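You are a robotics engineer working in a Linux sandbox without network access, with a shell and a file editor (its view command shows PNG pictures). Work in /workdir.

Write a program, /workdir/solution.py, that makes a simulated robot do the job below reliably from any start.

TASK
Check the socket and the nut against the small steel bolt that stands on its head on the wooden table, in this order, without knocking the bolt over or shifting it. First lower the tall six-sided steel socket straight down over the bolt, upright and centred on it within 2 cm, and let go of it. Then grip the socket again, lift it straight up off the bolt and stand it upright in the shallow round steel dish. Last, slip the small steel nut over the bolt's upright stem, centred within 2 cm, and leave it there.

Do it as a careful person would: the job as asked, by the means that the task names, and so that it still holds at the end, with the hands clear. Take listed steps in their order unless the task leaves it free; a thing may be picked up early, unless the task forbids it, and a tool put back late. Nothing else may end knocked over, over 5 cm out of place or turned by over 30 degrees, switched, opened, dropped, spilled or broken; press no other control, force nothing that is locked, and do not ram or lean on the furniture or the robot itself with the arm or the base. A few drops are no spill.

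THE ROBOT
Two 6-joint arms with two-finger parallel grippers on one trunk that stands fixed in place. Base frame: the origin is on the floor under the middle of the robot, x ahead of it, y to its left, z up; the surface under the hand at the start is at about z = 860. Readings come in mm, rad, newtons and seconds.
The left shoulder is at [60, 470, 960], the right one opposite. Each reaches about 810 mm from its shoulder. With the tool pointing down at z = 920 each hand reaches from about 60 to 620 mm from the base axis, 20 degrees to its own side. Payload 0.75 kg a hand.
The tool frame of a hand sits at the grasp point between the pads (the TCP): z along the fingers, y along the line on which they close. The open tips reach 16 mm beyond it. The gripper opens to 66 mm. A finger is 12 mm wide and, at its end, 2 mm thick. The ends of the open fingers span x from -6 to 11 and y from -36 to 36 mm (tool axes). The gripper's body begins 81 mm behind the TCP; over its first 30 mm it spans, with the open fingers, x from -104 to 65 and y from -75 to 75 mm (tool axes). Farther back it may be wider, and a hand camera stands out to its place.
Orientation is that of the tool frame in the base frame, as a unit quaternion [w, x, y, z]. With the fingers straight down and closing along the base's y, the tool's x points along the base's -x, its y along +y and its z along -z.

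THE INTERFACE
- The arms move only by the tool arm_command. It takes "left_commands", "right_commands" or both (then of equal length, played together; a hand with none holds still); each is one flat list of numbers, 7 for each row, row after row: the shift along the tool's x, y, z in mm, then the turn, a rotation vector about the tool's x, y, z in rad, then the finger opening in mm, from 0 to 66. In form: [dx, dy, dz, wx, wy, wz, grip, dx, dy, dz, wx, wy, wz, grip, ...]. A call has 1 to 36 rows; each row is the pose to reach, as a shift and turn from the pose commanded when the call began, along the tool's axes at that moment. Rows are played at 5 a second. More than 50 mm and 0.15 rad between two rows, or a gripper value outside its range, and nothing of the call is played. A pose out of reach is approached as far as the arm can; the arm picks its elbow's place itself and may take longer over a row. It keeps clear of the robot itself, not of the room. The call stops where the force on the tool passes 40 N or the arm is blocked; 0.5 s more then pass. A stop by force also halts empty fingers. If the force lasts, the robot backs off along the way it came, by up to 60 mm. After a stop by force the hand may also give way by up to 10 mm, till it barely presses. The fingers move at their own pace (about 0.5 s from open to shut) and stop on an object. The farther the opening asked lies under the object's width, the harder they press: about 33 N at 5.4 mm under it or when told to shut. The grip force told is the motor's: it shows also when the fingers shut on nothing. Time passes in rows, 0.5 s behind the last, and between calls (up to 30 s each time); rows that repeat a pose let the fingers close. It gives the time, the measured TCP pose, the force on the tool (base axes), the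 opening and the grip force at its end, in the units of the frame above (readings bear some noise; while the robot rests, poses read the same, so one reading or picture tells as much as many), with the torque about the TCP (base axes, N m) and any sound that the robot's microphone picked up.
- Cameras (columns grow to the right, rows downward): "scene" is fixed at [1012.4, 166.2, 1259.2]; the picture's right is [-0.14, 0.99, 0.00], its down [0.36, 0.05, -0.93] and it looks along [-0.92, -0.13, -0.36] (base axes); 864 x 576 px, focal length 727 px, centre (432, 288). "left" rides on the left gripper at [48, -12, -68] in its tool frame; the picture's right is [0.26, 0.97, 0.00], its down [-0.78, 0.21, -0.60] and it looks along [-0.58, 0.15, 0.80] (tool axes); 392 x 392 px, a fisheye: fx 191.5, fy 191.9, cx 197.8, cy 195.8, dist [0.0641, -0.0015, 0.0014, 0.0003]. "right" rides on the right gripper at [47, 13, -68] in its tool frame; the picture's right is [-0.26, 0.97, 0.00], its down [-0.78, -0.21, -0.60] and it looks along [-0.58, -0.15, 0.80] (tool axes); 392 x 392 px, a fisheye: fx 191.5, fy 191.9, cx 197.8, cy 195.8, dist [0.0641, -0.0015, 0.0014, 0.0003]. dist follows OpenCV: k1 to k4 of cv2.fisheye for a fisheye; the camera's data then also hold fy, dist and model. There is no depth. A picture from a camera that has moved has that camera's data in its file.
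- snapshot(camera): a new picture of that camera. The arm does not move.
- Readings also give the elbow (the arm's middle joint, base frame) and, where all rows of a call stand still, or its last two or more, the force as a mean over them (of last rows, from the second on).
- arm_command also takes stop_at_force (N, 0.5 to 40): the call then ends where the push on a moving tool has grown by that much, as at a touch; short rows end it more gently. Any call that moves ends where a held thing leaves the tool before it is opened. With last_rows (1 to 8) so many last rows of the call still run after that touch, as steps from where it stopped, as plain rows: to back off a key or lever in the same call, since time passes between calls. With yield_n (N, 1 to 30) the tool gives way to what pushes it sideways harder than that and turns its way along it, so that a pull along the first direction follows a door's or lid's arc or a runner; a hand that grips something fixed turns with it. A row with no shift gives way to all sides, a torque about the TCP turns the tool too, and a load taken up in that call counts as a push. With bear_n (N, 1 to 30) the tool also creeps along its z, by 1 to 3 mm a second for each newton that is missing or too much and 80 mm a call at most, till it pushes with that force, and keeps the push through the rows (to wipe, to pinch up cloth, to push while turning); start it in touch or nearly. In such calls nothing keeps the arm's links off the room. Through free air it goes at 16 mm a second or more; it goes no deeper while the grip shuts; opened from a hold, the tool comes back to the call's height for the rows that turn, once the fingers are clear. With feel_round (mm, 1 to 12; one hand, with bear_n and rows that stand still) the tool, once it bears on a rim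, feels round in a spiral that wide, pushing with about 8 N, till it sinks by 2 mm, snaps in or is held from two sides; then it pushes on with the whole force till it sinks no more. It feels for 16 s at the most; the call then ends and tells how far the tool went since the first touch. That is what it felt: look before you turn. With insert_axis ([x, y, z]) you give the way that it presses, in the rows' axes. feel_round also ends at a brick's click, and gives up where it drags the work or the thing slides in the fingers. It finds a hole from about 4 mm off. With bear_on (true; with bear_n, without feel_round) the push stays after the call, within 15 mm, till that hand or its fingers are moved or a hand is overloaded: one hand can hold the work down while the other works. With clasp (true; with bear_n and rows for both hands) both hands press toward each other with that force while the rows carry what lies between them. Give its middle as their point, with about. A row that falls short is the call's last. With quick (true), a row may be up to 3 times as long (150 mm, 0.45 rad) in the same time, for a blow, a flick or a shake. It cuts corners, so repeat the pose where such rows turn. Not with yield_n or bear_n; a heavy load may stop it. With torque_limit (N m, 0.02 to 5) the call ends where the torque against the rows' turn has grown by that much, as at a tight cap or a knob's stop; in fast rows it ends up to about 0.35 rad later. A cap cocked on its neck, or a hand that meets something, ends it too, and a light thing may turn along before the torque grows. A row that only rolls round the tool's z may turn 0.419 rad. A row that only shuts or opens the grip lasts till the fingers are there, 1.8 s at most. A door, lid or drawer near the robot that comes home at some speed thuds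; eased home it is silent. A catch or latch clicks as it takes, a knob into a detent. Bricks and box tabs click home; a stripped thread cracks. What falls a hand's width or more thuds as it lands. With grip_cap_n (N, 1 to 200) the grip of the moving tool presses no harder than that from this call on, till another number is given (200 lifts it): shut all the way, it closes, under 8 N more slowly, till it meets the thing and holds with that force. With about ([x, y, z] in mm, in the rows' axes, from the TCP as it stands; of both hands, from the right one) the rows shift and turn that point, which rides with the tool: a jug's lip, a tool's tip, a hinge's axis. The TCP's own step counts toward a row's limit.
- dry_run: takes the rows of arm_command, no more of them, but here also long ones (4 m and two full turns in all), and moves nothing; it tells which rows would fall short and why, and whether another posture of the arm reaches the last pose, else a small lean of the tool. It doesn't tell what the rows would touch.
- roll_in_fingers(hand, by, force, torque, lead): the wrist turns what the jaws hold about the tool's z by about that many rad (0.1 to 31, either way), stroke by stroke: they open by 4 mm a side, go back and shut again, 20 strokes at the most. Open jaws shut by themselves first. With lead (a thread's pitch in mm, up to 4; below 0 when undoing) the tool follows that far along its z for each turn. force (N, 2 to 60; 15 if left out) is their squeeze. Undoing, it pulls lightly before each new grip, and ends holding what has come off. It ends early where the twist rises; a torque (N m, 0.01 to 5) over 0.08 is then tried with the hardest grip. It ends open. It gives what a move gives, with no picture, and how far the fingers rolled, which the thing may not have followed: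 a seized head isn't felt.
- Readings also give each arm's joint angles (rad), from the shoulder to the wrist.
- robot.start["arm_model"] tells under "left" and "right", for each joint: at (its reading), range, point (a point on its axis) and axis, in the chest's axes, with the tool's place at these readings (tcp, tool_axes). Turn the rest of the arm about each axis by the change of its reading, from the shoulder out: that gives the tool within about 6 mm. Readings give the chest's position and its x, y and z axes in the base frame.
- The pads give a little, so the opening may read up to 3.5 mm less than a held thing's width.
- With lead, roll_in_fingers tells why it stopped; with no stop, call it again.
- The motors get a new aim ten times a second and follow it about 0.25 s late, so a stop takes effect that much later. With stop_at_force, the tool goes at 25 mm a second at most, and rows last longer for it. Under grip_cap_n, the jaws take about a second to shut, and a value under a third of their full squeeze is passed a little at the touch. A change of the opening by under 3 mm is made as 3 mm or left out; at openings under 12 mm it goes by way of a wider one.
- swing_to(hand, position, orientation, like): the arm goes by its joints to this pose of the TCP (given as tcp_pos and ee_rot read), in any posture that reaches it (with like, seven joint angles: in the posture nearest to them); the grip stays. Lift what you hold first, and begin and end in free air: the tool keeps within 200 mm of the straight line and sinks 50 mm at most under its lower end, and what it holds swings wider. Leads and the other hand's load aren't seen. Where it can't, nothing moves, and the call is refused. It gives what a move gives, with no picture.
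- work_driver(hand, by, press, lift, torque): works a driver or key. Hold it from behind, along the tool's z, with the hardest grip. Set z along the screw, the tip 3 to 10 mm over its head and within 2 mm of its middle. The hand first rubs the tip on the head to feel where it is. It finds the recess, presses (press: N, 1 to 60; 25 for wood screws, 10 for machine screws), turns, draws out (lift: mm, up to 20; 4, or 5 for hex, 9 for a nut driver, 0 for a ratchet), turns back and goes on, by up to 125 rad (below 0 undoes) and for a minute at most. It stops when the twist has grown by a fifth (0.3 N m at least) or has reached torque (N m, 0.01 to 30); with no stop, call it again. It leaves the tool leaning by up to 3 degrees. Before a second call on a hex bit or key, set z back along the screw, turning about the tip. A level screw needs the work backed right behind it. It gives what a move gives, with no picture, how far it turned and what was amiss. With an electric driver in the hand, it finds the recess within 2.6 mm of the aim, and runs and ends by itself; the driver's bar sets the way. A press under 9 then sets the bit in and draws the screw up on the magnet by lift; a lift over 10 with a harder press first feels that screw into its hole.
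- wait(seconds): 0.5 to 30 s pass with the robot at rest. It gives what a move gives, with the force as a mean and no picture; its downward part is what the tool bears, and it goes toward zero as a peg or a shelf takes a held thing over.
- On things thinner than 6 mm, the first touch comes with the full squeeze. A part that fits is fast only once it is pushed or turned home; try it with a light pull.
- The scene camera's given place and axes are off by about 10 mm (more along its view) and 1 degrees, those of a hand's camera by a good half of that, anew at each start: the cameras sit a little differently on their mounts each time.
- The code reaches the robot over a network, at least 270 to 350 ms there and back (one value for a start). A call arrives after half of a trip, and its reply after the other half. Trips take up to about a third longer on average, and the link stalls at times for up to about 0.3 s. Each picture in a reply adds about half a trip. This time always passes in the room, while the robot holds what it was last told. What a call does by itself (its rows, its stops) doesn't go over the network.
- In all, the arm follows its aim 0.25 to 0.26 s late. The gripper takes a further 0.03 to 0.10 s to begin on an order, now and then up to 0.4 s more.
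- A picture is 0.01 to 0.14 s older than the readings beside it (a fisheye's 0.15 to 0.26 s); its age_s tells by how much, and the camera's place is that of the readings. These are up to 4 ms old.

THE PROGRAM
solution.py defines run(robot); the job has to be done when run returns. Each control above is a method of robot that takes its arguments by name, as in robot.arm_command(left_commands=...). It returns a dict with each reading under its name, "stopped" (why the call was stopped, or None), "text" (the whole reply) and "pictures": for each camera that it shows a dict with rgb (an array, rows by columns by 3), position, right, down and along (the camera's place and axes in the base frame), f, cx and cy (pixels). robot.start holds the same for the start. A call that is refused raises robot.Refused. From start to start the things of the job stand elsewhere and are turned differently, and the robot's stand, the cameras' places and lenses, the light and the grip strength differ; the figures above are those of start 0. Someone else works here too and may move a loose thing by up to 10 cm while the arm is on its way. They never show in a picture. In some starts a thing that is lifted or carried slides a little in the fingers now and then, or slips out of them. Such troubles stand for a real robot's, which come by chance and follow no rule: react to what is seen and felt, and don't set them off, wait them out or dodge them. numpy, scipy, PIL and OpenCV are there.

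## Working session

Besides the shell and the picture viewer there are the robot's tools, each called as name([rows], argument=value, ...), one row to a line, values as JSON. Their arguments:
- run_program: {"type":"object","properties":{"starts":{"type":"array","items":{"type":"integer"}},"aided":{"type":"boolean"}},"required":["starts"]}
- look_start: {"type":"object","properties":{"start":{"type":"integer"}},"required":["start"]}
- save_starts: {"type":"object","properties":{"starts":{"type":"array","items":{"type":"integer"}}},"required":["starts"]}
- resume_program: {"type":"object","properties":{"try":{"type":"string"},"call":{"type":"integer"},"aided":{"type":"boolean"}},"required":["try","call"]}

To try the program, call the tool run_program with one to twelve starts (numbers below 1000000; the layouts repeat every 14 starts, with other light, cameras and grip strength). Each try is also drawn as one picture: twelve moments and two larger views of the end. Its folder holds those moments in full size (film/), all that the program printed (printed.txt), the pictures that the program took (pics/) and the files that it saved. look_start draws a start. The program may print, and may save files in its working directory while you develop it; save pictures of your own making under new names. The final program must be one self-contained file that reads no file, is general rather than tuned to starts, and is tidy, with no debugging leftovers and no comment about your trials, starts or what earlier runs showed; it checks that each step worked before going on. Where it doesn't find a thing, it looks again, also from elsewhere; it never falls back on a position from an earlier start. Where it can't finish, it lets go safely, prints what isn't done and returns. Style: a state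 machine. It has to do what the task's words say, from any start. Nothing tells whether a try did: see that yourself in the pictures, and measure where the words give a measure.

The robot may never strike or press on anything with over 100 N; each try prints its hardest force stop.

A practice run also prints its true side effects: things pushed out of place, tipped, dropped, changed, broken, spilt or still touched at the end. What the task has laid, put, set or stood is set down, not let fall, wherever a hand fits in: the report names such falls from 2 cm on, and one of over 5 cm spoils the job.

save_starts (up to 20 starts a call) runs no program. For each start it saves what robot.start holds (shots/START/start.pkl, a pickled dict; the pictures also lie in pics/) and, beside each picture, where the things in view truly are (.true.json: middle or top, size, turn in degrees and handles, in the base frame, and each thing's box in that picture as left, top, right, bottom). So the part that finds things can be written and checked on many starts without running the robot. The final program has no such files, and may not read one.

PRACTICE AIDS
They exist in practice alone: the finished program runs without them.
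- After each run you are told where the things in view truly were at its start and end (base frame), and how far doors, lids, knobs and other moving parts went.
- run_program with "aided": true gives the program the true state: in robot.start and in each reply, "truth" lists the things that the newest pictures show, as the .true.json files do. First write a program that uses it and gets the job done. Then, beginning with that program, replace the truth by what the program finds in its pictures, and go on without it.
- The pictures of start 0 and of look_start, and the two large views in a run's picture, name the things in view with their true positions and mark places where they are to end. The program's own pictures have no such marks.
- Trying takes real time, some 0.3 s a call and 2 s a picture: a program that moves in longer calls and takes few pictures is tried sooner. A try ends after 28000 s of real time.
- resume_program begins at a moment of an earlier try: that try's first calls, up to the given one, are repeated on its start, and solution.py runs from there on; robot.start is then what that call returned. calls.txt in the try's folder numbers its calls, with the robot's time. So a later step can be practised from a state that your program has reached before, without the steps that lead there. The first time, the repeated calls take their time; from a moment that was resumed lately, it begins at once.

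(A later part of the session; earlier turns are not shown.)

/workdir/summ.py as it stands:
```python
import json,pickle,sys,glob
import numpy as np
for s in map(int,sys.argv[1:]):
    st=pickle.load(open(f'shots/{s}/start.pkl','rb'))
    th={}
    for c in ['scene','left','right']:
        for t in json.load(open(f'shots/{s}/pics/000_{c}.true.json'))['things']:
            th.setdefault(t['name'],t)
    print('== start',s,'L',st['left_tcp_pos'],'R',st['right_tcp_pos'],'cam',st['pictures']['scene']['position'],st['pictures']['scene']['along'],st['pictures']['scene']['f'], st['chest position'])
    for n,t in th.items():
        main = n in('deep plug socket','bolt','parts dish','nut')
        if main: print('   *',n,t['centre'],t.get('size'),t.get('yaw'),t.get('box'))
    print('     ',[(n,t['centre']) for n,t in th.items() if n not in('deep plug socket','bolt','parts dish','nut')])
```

View /workdir/pics/m_0.png

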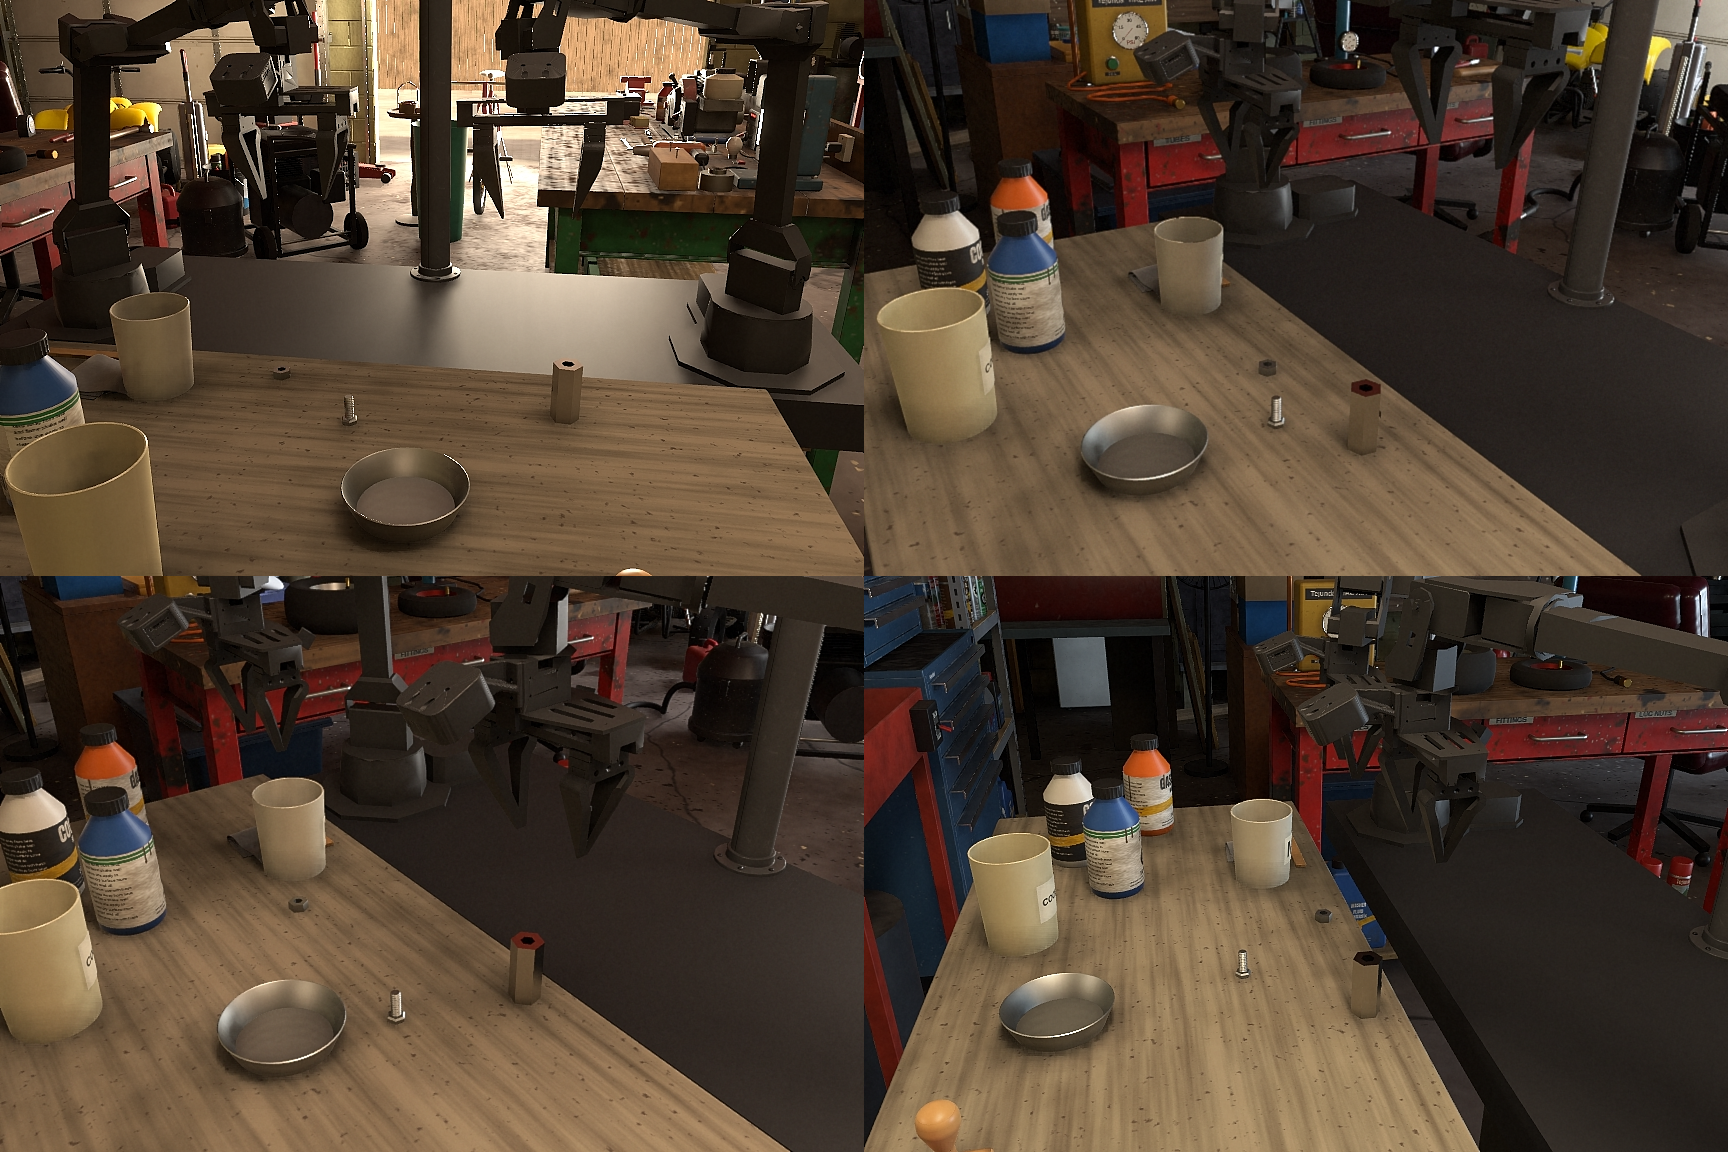

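View /workdir/pics/m_4.png

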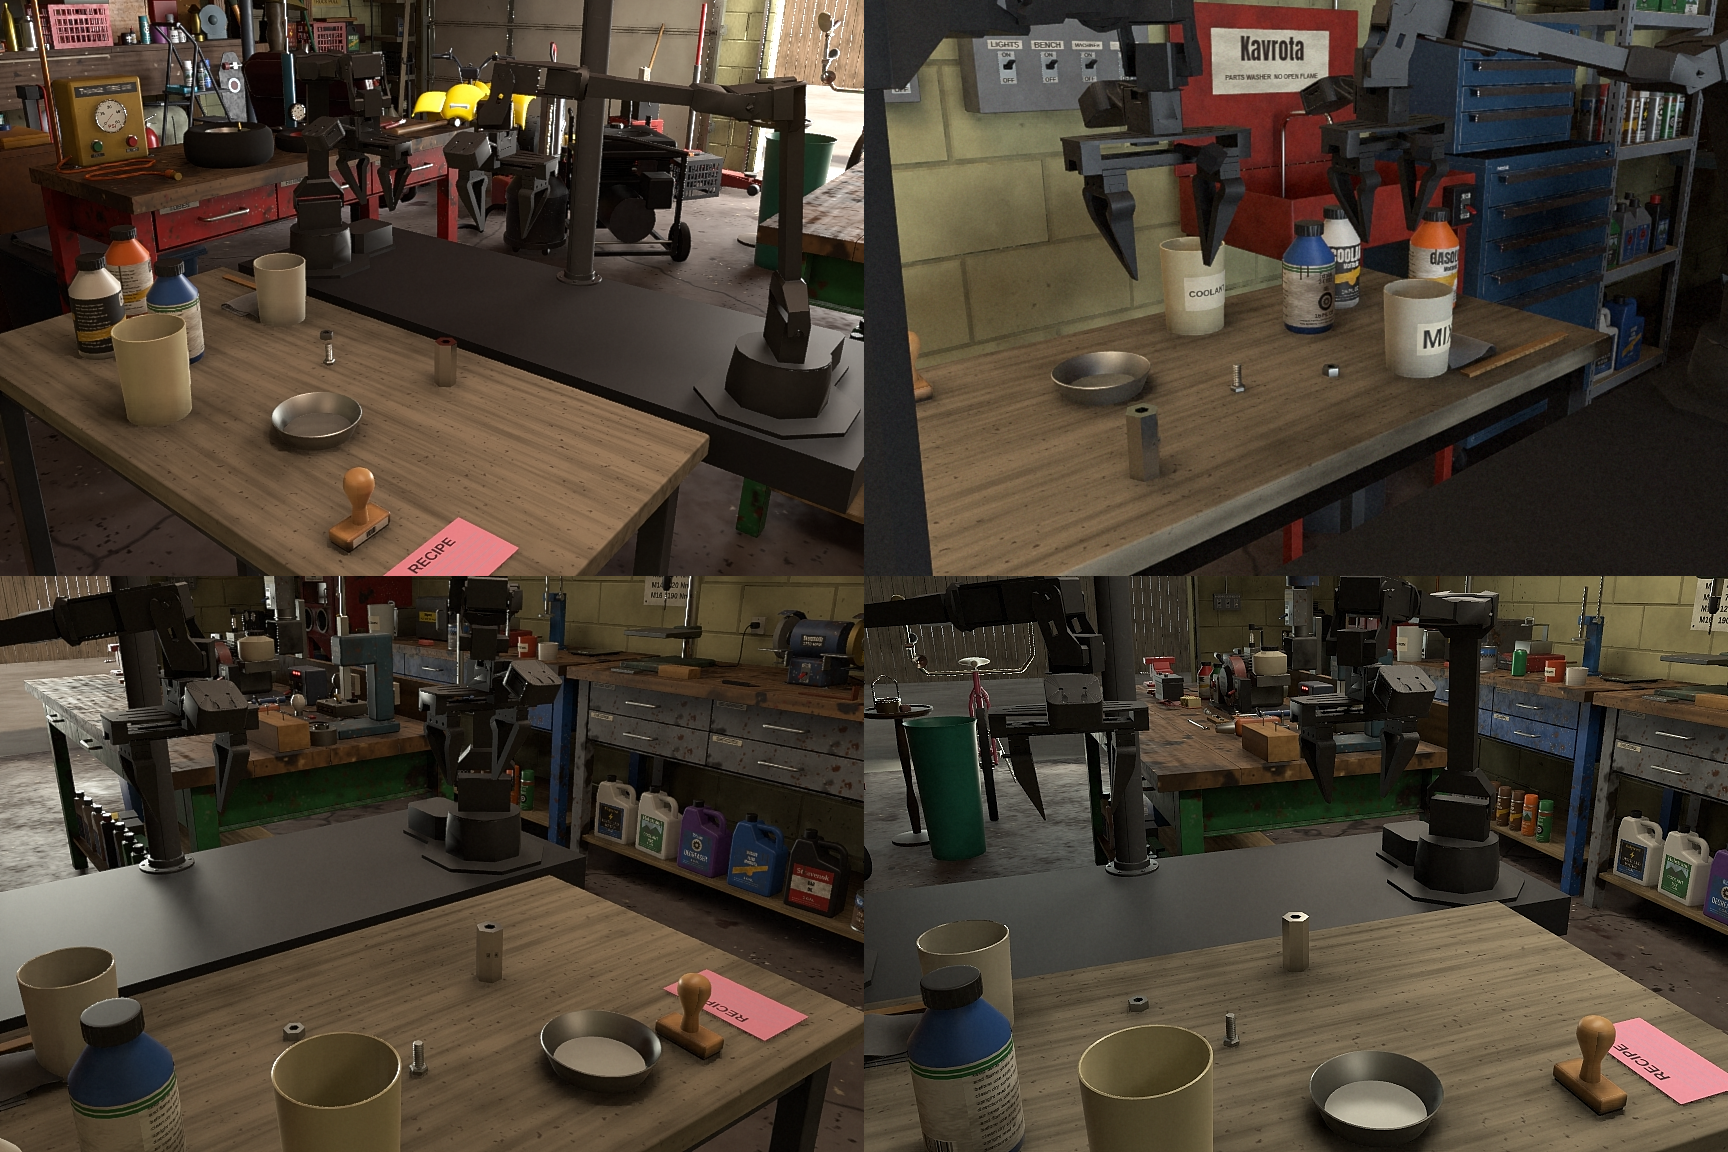

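View /workdir/pics/m_8.png

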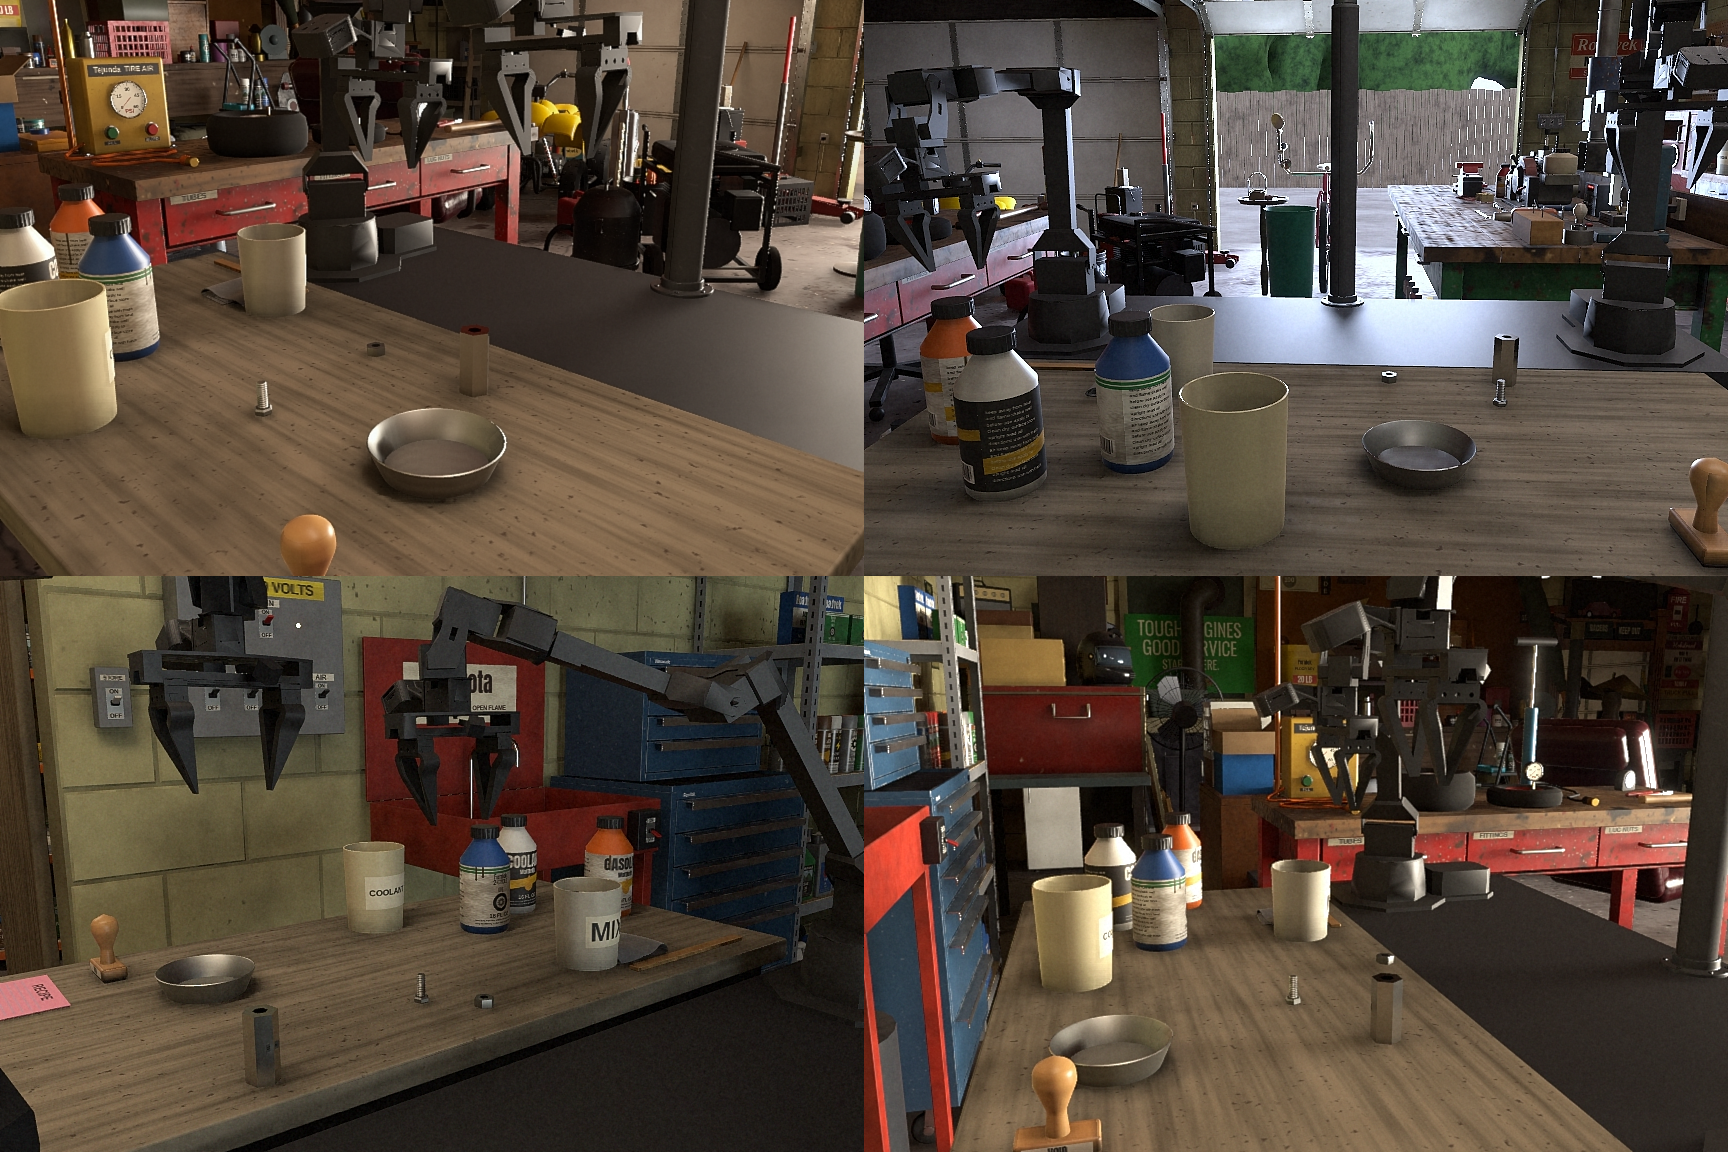

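```bash
cd /workdir; python3 -c "
from PIL import Image
import json
W=Image.new('RGB',(1600,1200))
for s in range(10):
    im=Image.open(f'shots/{s}/pics/000_scene.png')
    th={t['name']:t for t in json.load(open(f'shots/{s}/pics/000_scene.true.json'))['things']}
    x0=(s%2)*800;y0=(s//2)*240
    for j,(n,r) in enumerate([('deep plug socket',48),('bolt',24),('nut',24)]):
        b=th[n]['box'];cx=(b[0]+b[2])//2;cy=(b[1]+b[3])//2
        W.paste(im.crop((cx-r,cy-r,cx+r,cy+r)).resize((240,240),Image.LANCZOS),(x0+j*245,y0))
W.save('pics/zoom.png')
W=Image.new('RGB',(392*4,392*3))
for s in range(6):
    for j,c in enumerate(['left','right']):
        W.paste(Image.open(f'shots/{s}/pics/000_{c}.png'),(((s%2)*2+j)*392,(s//2)*392))
W.save('pics/hands.png')
"
```

```text
(no output)
```

View /workdir/pics/zoom.png

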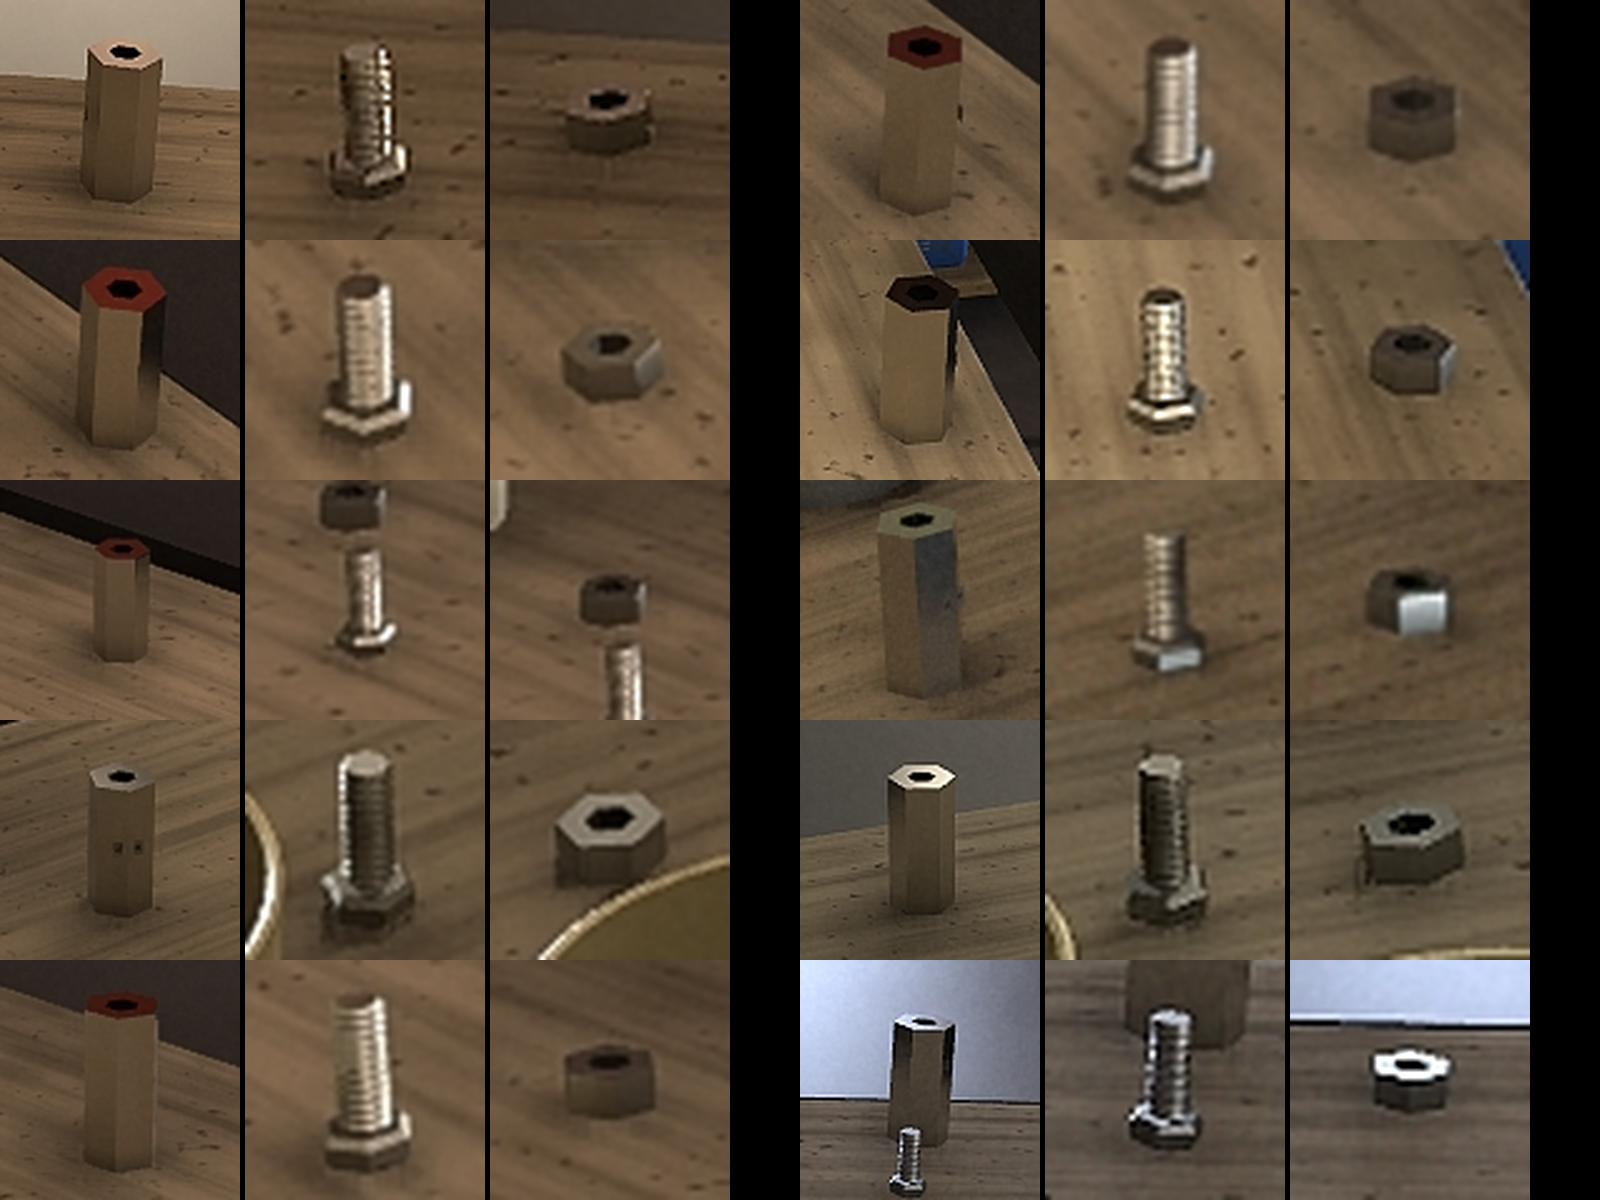

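View /workdir/pics/hands.png

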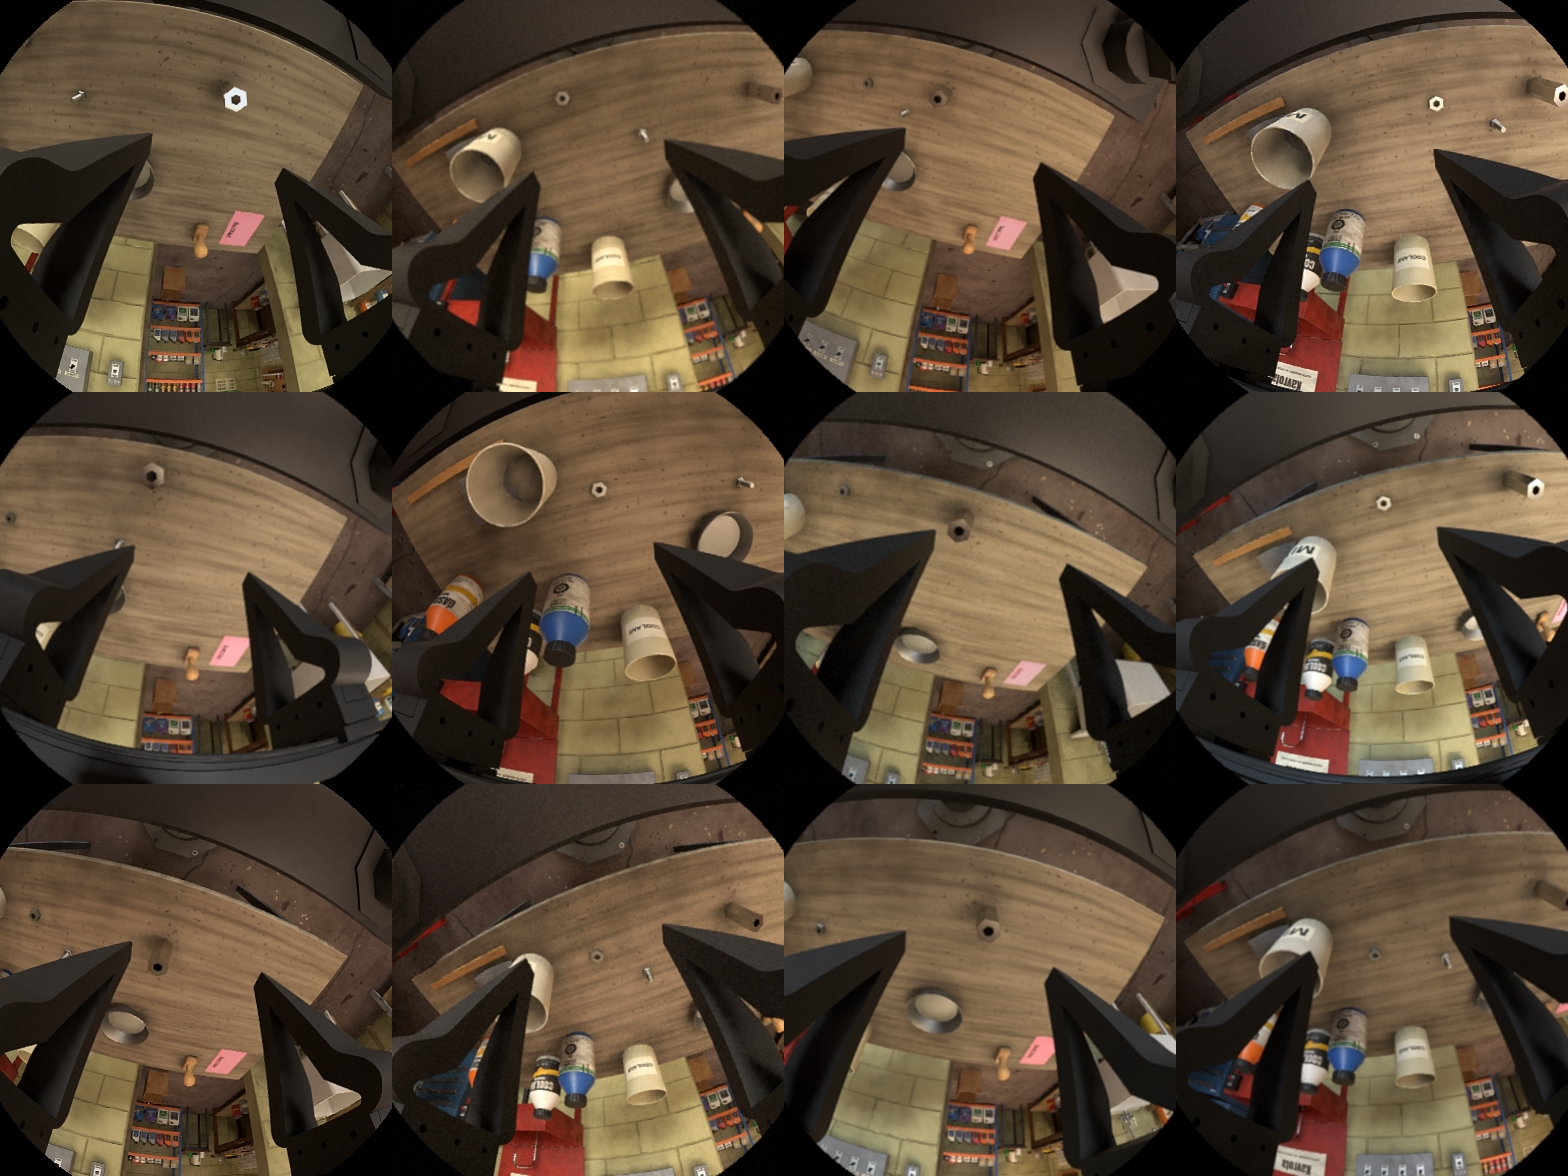

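```bash
cd /workdir
cat > explib.py <<'E'
import numpy as np, pickle, time
from scipy.spatial.transform import Rotation as Rot
def q2R(q): return Rot.from_quat([q[1],q[2],q[3],q[0]]).as_matrix()
def R2q(R):
    x,y,z,w=Rot.from_matrix(R).as_quat(); return [w,x,y,z]
SH={'left':np.array([60,470,960.]),'right':np.array([60,-470,960.])}
def tool_R(az,tilt):
    d=np.array([np.cos(az),np.sin(az),0]); up=np.array([0,0,1.])
    z=np.sin(tilt)*d-np.cos(tilt)*up
    y=np.cross(up,d)
    return np.column_stack([np.cross(y,z),y,z])
def azim(h,p): return np.arctan2(p[1]-SH[h][1],p[0]-SH[h][0])
class X:
    def __init__(s,robot):
        s.r=robot; s.last=robot.start; s.log=[]
        s.cmd={h:(np.array(robot.start[h+'_tcp_pos'],float),q2R(robot.start[h+'_ee_rot'])) for h in('left','right')}
        s.grip={h:66. for h in('left','right')}
        s.rec('start',{},robot.start)
    def rec(s,name,args,rep,tag=None):
        s.log.append(dict(name=name,args=args,rep=rep,tag=tag,cmd={h:(p.copy(),R.copy()) for h,(p,R) in s.cmd.items()}))
        if 'left_tcp_pos' in rep or 'right_tcp_pos' in rep: s.last={**s.last,**rep}
    def save(s): pickle.dump(s.log,open('log.pkl','wb'))
    def meas(s,h): return np.array(s.last[h+'_tcp_pos'],float),q2R(s.last[h+'_ee_rot'])
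    def path(s,h,poses,tag=None,**kw):
        p0,R0=s.cmd[h]; rows=[]
        for p,R,g in poses:
            rows+=list(R0.T@(p-p0))+list(Rot.from_matrix(R0.T@R).as_rotvec())+[g]
        rep=s.r.arm_command(**{h+'_commands':[float(v) for v in rows]},**kw)
        s.cmd[h]=(np.array(poses[-1][0],float),poses[-1][1]); s.grip[h]=poses[-1][2]
        s.rec('arm',dict(h=h,rows=rows,**kw),rep,tag); return rep
    def move(s,h,p=None,R=None,g=None,step=30,hold=0,tag=None,**kw):
        p0,R0=s.cmd[h]; p=p0 if p is None else np.array(p,float); R=R0 if R is None else R; g=s.grip[h] if g is None else g
        w=Rot.from_matrix(R0.T@R).as_rotvec()
        n=int(max(1,np.ceil(np.linalg.norm(p-p0)/step),np.ceil(np.linalg.norm(w)/0.12)))
        poses=[(p0+(p-p0)*k/n,R0@Rot.from_rotvec(w*k/n).as_matrix(),g) for k in range(1,n+1)]+[(p,R,g)]*hold
        return s.path(h,poses,tag,**kw)
    def snap(s,c,tag=None):
        rep=s.r.snapshot(camera=c); s.rec('snap',dict(camera=c),rep,tag); return rep
    def err(s,h):
        p,R=s.meas(h); pc,Rc=s.cmd[h]
        return np.round(p-pc,1),np.round(np.degrees(Rot.from_matrix(R@Rc.T).as_rotvec()),2)
E
cat > exp1.py <<'E'
def run(robot):
    x=X(robot); h='left'
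    try:
        p=np.array([340,120,990.]); R=tool_R(azim(h,p),np.radians(30))
        rep=x.move(h,p,R); print(rep['text']); print(rep.keys(), rep['pictures'].keys()); print(x.err(h))
        rep=x.snap('left'); print(rep['text']); print(rep.keys())
        rep=robot.wait(seconds=1); x.rec('wait',{},rep); print(rep['text']); print(x.err(h))
        rep=robot.dry_run(left_commands=[0,0,300,0,0,0,66]); print(rep['text'])
    finally: x.save()
E
cat explib.py exp1.py > solution.py
```

```text
(no output)
```

run_program(starts=[0], aided=true)

```text
start 0: the program ran to its end; ended at 5 s after 4 calls; force stops 0; side effects: none; picture: runs/002_start0/film.png
truly, at the start (base frame, mm): deep plug socket middle [301.0, 215.0, 892.0], turned -7.0 degrees; bolt middle [346.0, -11.0, 876.0], turned -15.0 degrees; parts dish middle [477.0, 74.0, 873.0], turned -150.0 degrees; nut middle [255.0, -118.0, 865.0], turned -74.0 degrees; mixing cup middle [300.0, -250.0, 911.0], turned -90.0 degrees; two-cycle oil bottle cap middle [500.0, -250.0, 1004.0], turned -90.0 degrees; two-cycle oil bottle middle [500.0, -250.0, 935.0], turned -90.0 degrees; shop rag middle [302.0, -322.0, 865.0], its own corners [[343.0, -308.0, 861.0], [337.0, -305.0, 862.0], [327.0, -303.0, 861.0], [333.0, -273.0, 865.0]], 33% lying open; stir stick middle [240.0, -380.0, 863.0], turned -90.0 degrees; rubber stamp middle [620.0, 250.0, 899.0], turned -180.0 degrees; coolant overflow tank middle [610.0, -130.0, 920.0], turned -90.0 degrees; service card middle [600.0, 350.0, 861.0], turned -180.0 degrees; mixing fuel bottle cap middle [450.0, -460.0, 1004.0], turned -90.0 degrees
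truly, at the end (base frame, mm): deep plug socket middle [301.0, 215.0, 892.0], turned -7.0 degrees; bolt middle [346.0, -11.0, 876.0], turned -15.0 degrees; parts dish middle [477.0, 74.0, 873.0], turned -150.0 degrees; nut middle [255.0, -118.0, 865.0], turned -74.0 degrees; mixing cup middle [300.0, -250.0, 911.0], turned -90.0 degrees; two-cycle oil bottle cap middle [500.0, -250.0, 1004.0], turned -90.0 degrees; rubber stamp middle [620.0, 250.0, 899.0], turned -180.0 degrees; two-cycle oil bottle middle [500.0, -250.0, 935.0], turned -90.0 degrees; shop rag middle [302.0, -322.0, 865.0], its own corners [[343.0, -308.0, 861.0], [337.0, -305.0, 862.0], [327.0, -303.0, 861.0], [333.0, -273.0, 865.0]], 33% lying open; coolant overflow tank middle [610.0, -130.0, 920.0], turned -90.0 degrees; service card middle [600.0, 350.0, 861.0], turned -180.0 degrees; stir stick middle [240.0, -380.0, 863.0], turned -90.0 degrees
time_s: 2.5
left_tcp_pos: [340.6, 118.4, 989.8]
left_ee_rot: [0.23, 0.419, 0.872, -0.108]
left_force: [5.6, -9.2, 4.4]
left_moment: [0.36, 0.17, 0.01]
left_finger_gap: 66.0
left_grasp_force: 0.1
left_joint angles: [0.901, 0.026, 0.0, 1.866, -0.009, 0.737, 0.009]
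left_elbow: [101.9, 417.0, 1258.1]
right_tcp_pos: [277.7, -86.3, 1095.6]
right_ee_rot: [-0.002, -0.001, 1.0, -0.006]
right_force: [3.3, 4.8, 3.8]
right_moment: [-0.21, 0.22, 0.02]
right_finger_gap: 66.0
right_grasp_force: 0.0
right_joint angles: [1.056, 0.323, 0.0, 1.012, -0.002, 1.819, 1.052]
right_elbow: [135.0, -338.0, 1226.1]
left joints allow a turn about the tool's z of: [2.967, -2.967]
chest position: [-0.2, -0.2, 959.9]
chest axes: [[1.0, 0.0, 0.0], [0.0, 1.0, 0.0], [0.0, 0.0, 1.0]]
dict_keys(['stopped', 'text', 'time_s', 'left_tcp_pos', 'left_ee_rot', 'left_force', 'left_moment', 'left_finger_gap', 'left_grasp_force', 'left_joint angles', 'left_elbow', 'right_tcp_pos', 'right_ee_rot', 'right_force', 'right_moment', 'right_finger_gap', 'right_grasp_force', 'right_joint angles', 'right_elbow', "left joints allow a turn about the tool's z of", 'chest position', 'chest axes', 'truth', 'pictures']) dict_keys([])
(array([ 0.6, -1.6, -0.2]), array([0.6 , 0.16, 0.08]))
taken
dict_keys(['stopped', 'text', 'taken', 'truth', 'pictures'])
time_s: 5.0
left_tcp_pos: [340.8, 118.5, 989.0]
left_ee_rot: [0.231, 0.42, 0.871, -0.108]
left_force: [4.8, -7.0, 3.1]
left_mean force: [4.49, -7.82, 4.46]
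left_moment: [0.35, 0.24, 0.01]
left_finger_gap: 66.0
left_grasp_force: 0.0
left_joint angles: [0.899, 0.026, 0.0, 1.869, -0.009, 0.733, 0.007]
left_elbow: [101.9, 417.0, 1258.1]
right_tcp_pos: [277.6, -86.3, 1095.5]
right_ee_rot: [-0.002, -0.001, 1.0, -0.006]
right_force: [2.3, 4.9, 3.7]
right_mean force: [2.86, 3.95, 3.67]
right_moment: [-0.19, 0.17, 0.07]
right_finger_gap: 66.0
right_grasp_force: 0.1
right_joint angles: [1.056, 0.323, 0.0, 1.014, -0.002, 1.819, 1.052]
right_elbow: [135.0, -338.0, 1226.1]
chest position: [-0.2, -0.2, 959.9]
chest axes: [[1.0, 0.0, 0.0], [0.0, 1.0, 0.0], [0.0, 0.0, 1.0]]
(array([ 0.8, -1.5, -1. ]), array([ 0.57,  0.02, -0.06]))
every row is in reach
```

```bash
cd /workdir; ls -R runs/002_start0; cat runs/002_start0/calls.txt; cat runs/002_start0/pics/*.json | head -c 3000
```

```text
runs/002_start0:
calls.txt
film
film.png
log.pkl
pics
printed.txt
solution.py

runs/002_start0/film:
00_0s.png
01_0s.png
02_0s.png
03_5s.png
04_5s.png
05_5s.png
06_5s.png
07_5s.png
08_5s.png
09_5s.png
10_5s.png
11_5s.png

runs/002_start0/pics:
000_left.json
000_left.png
000_right.json
000_right.png
000_scene.json
000_scene.png
002_left.json
002_left.png
1 2.5 s arm_command
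2 2.9 s snapshot
3 5.0 s wait
4 5.3 s dry_run
{"position": [258.6, 167.9, 1167.2], "right": [-0.2555, 0.9667, 0.0103], "down": [0.7806, 0.2, 0.5921], "along": [0.5704, 0.1593, -0.8058], "f": 191.5, "cx": 197.8, "cy": 195.8, "fy": 191.9, "dist": [0.0641, -0.0015, 0.0014, 0.0003], "model": "fisheye", "age_s": 0.234}{"position": [230.0, -74.0, 1163.9], "right": [0.2542, 0.9671, -0.013], "down": [0.7793, -0.1968, 0.5949], "along": [0.5727, -0.1614, -0.8037], "f": 191.5, "cx": 197.8, "cy": 195.8, "fy": 191.9, "dist": [0.0641, -0.0015, 0.0014, 0.0003], "model": "fisheye", "age_s": 0.245}{"position": [1012.4, 166.2, 1259.2], "right": [-0.1426, 0.9898, 0.0], "down": [0.3577, 0.0515, -0.9324], "along": [-0.9229, -0.133, -0.3614], "f": 726.6, "cx": 432.0, "cy": 288.0, "age_s": 0.077}{"position": [283.8, 170.0, 1025.3], "right": [0.6159, 0.7783, -0.1225], "down": [0.3954, -0.1709, 0.9025], "along": [0.6814, -0.6043, -0.413], "f": 191.5, "cx": 197.8, "cy": 195.8, "fy": 191.9, "dist": [0.0641, -0.0015, 0.0014, 0.0003], "model": "fisheye", "age_s": 0.235}
```

View /workdir/runs/002_start0/film.png

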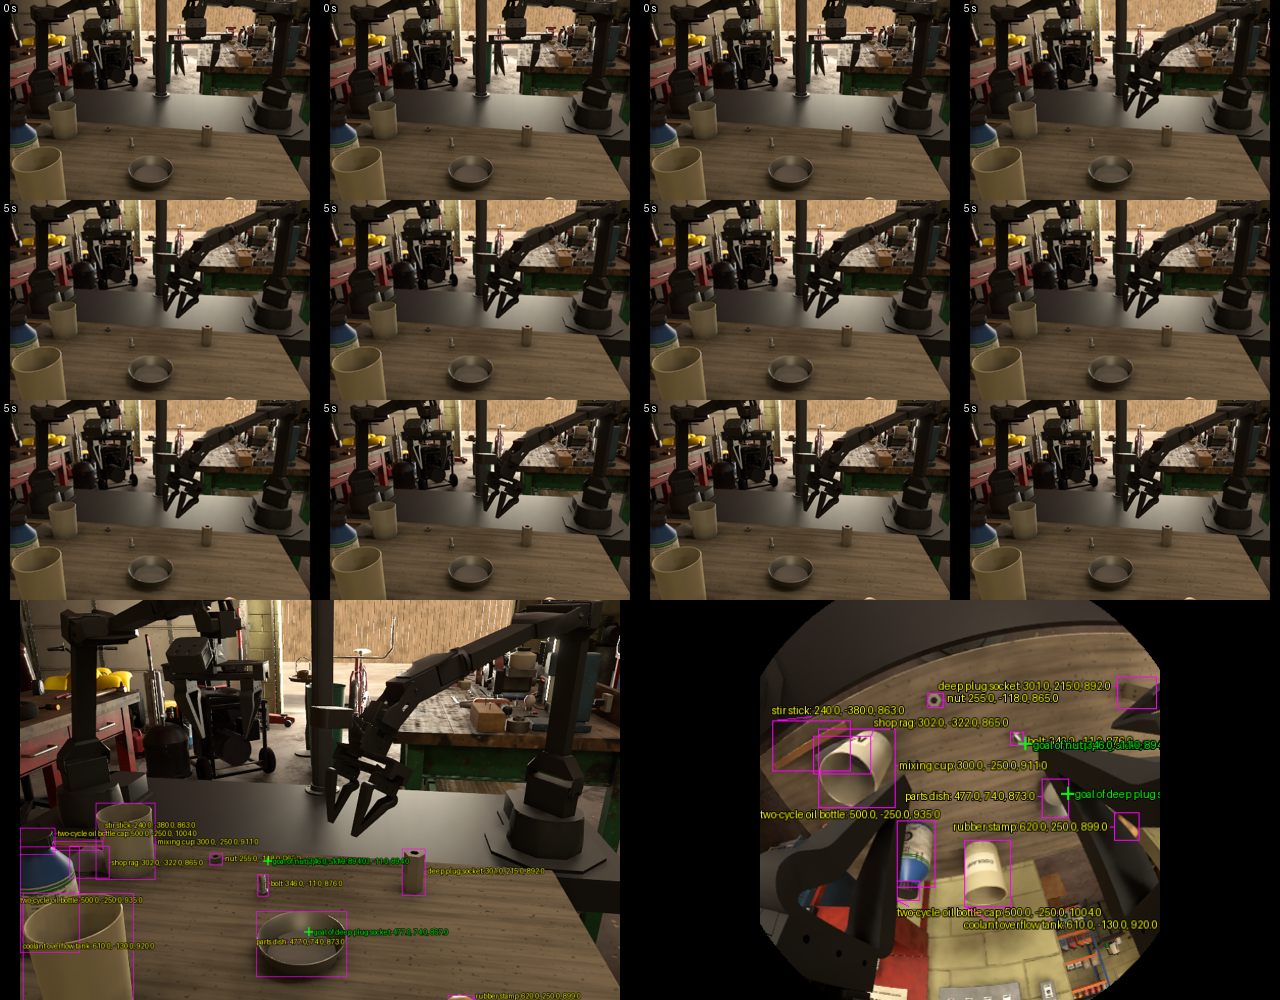

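```bash
cd /workdir; cat > exp2.py <<'E'
def run(robot):
    x=X(robot); h='left'
    def w(t,tag=None):
        rep=robot.wait(seconds=t); x.rec('wait',{},rep,tag)
    try:
        T={t['name']:t for t in robot.start['truth']['things']} if isinstance(robot.start['truth'],dict) else {t['name']:t for t in robot.start['truth']}
        b=np.array(T['bolt']['centre'])
        az=azim(h,b); R=tool_R(az,np.radians(30))
        x.move(h,[b[0],b[1],1020],R); 
        for k in range(6):
            w(0.5); print('settle',x.last['time_s'],*x.err(h))
        x.snap(h,'v')
        for z in (990,960,935):
            x.move(h,[b[0],b[1],z],R); print('z',z,*x.err(h))
            for k in range(3):
                w(1); print('   settle',x.last['time_s'],*x.err(h))
            x.snap(h,'v')
        d=np.array([np.cos(az),np.sin(az),0]); l=np.array([-d[1],d[0],0]); u=np.array([0,0,1.])
        B=np.array([d,l,u])
        for name,v in (('lat',l),('rad',d),('up',u)):
            for sg,n in((1,6),(-1,12),(1,6)):
                for k in range(n):
                    m0=x.meas(h)[0]
                    x.move(h,x.cmd[h][0]+sg*v*1.0); m1=x.meas(h)[0]; w(1.0); m2=x.meas(h)[0]
                    print(name,sg,np.round(B@(m1-m0),1),np.round(B@(m2-m0),1),'err',np.round(B@x.err(h)[0],1),x.err(h)[1])
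                    if k%3==2: x.snap(h,'s')
    finally: x.save()
E
cat explib.py exp2.py > solution.py
```

```text
(no output)
```

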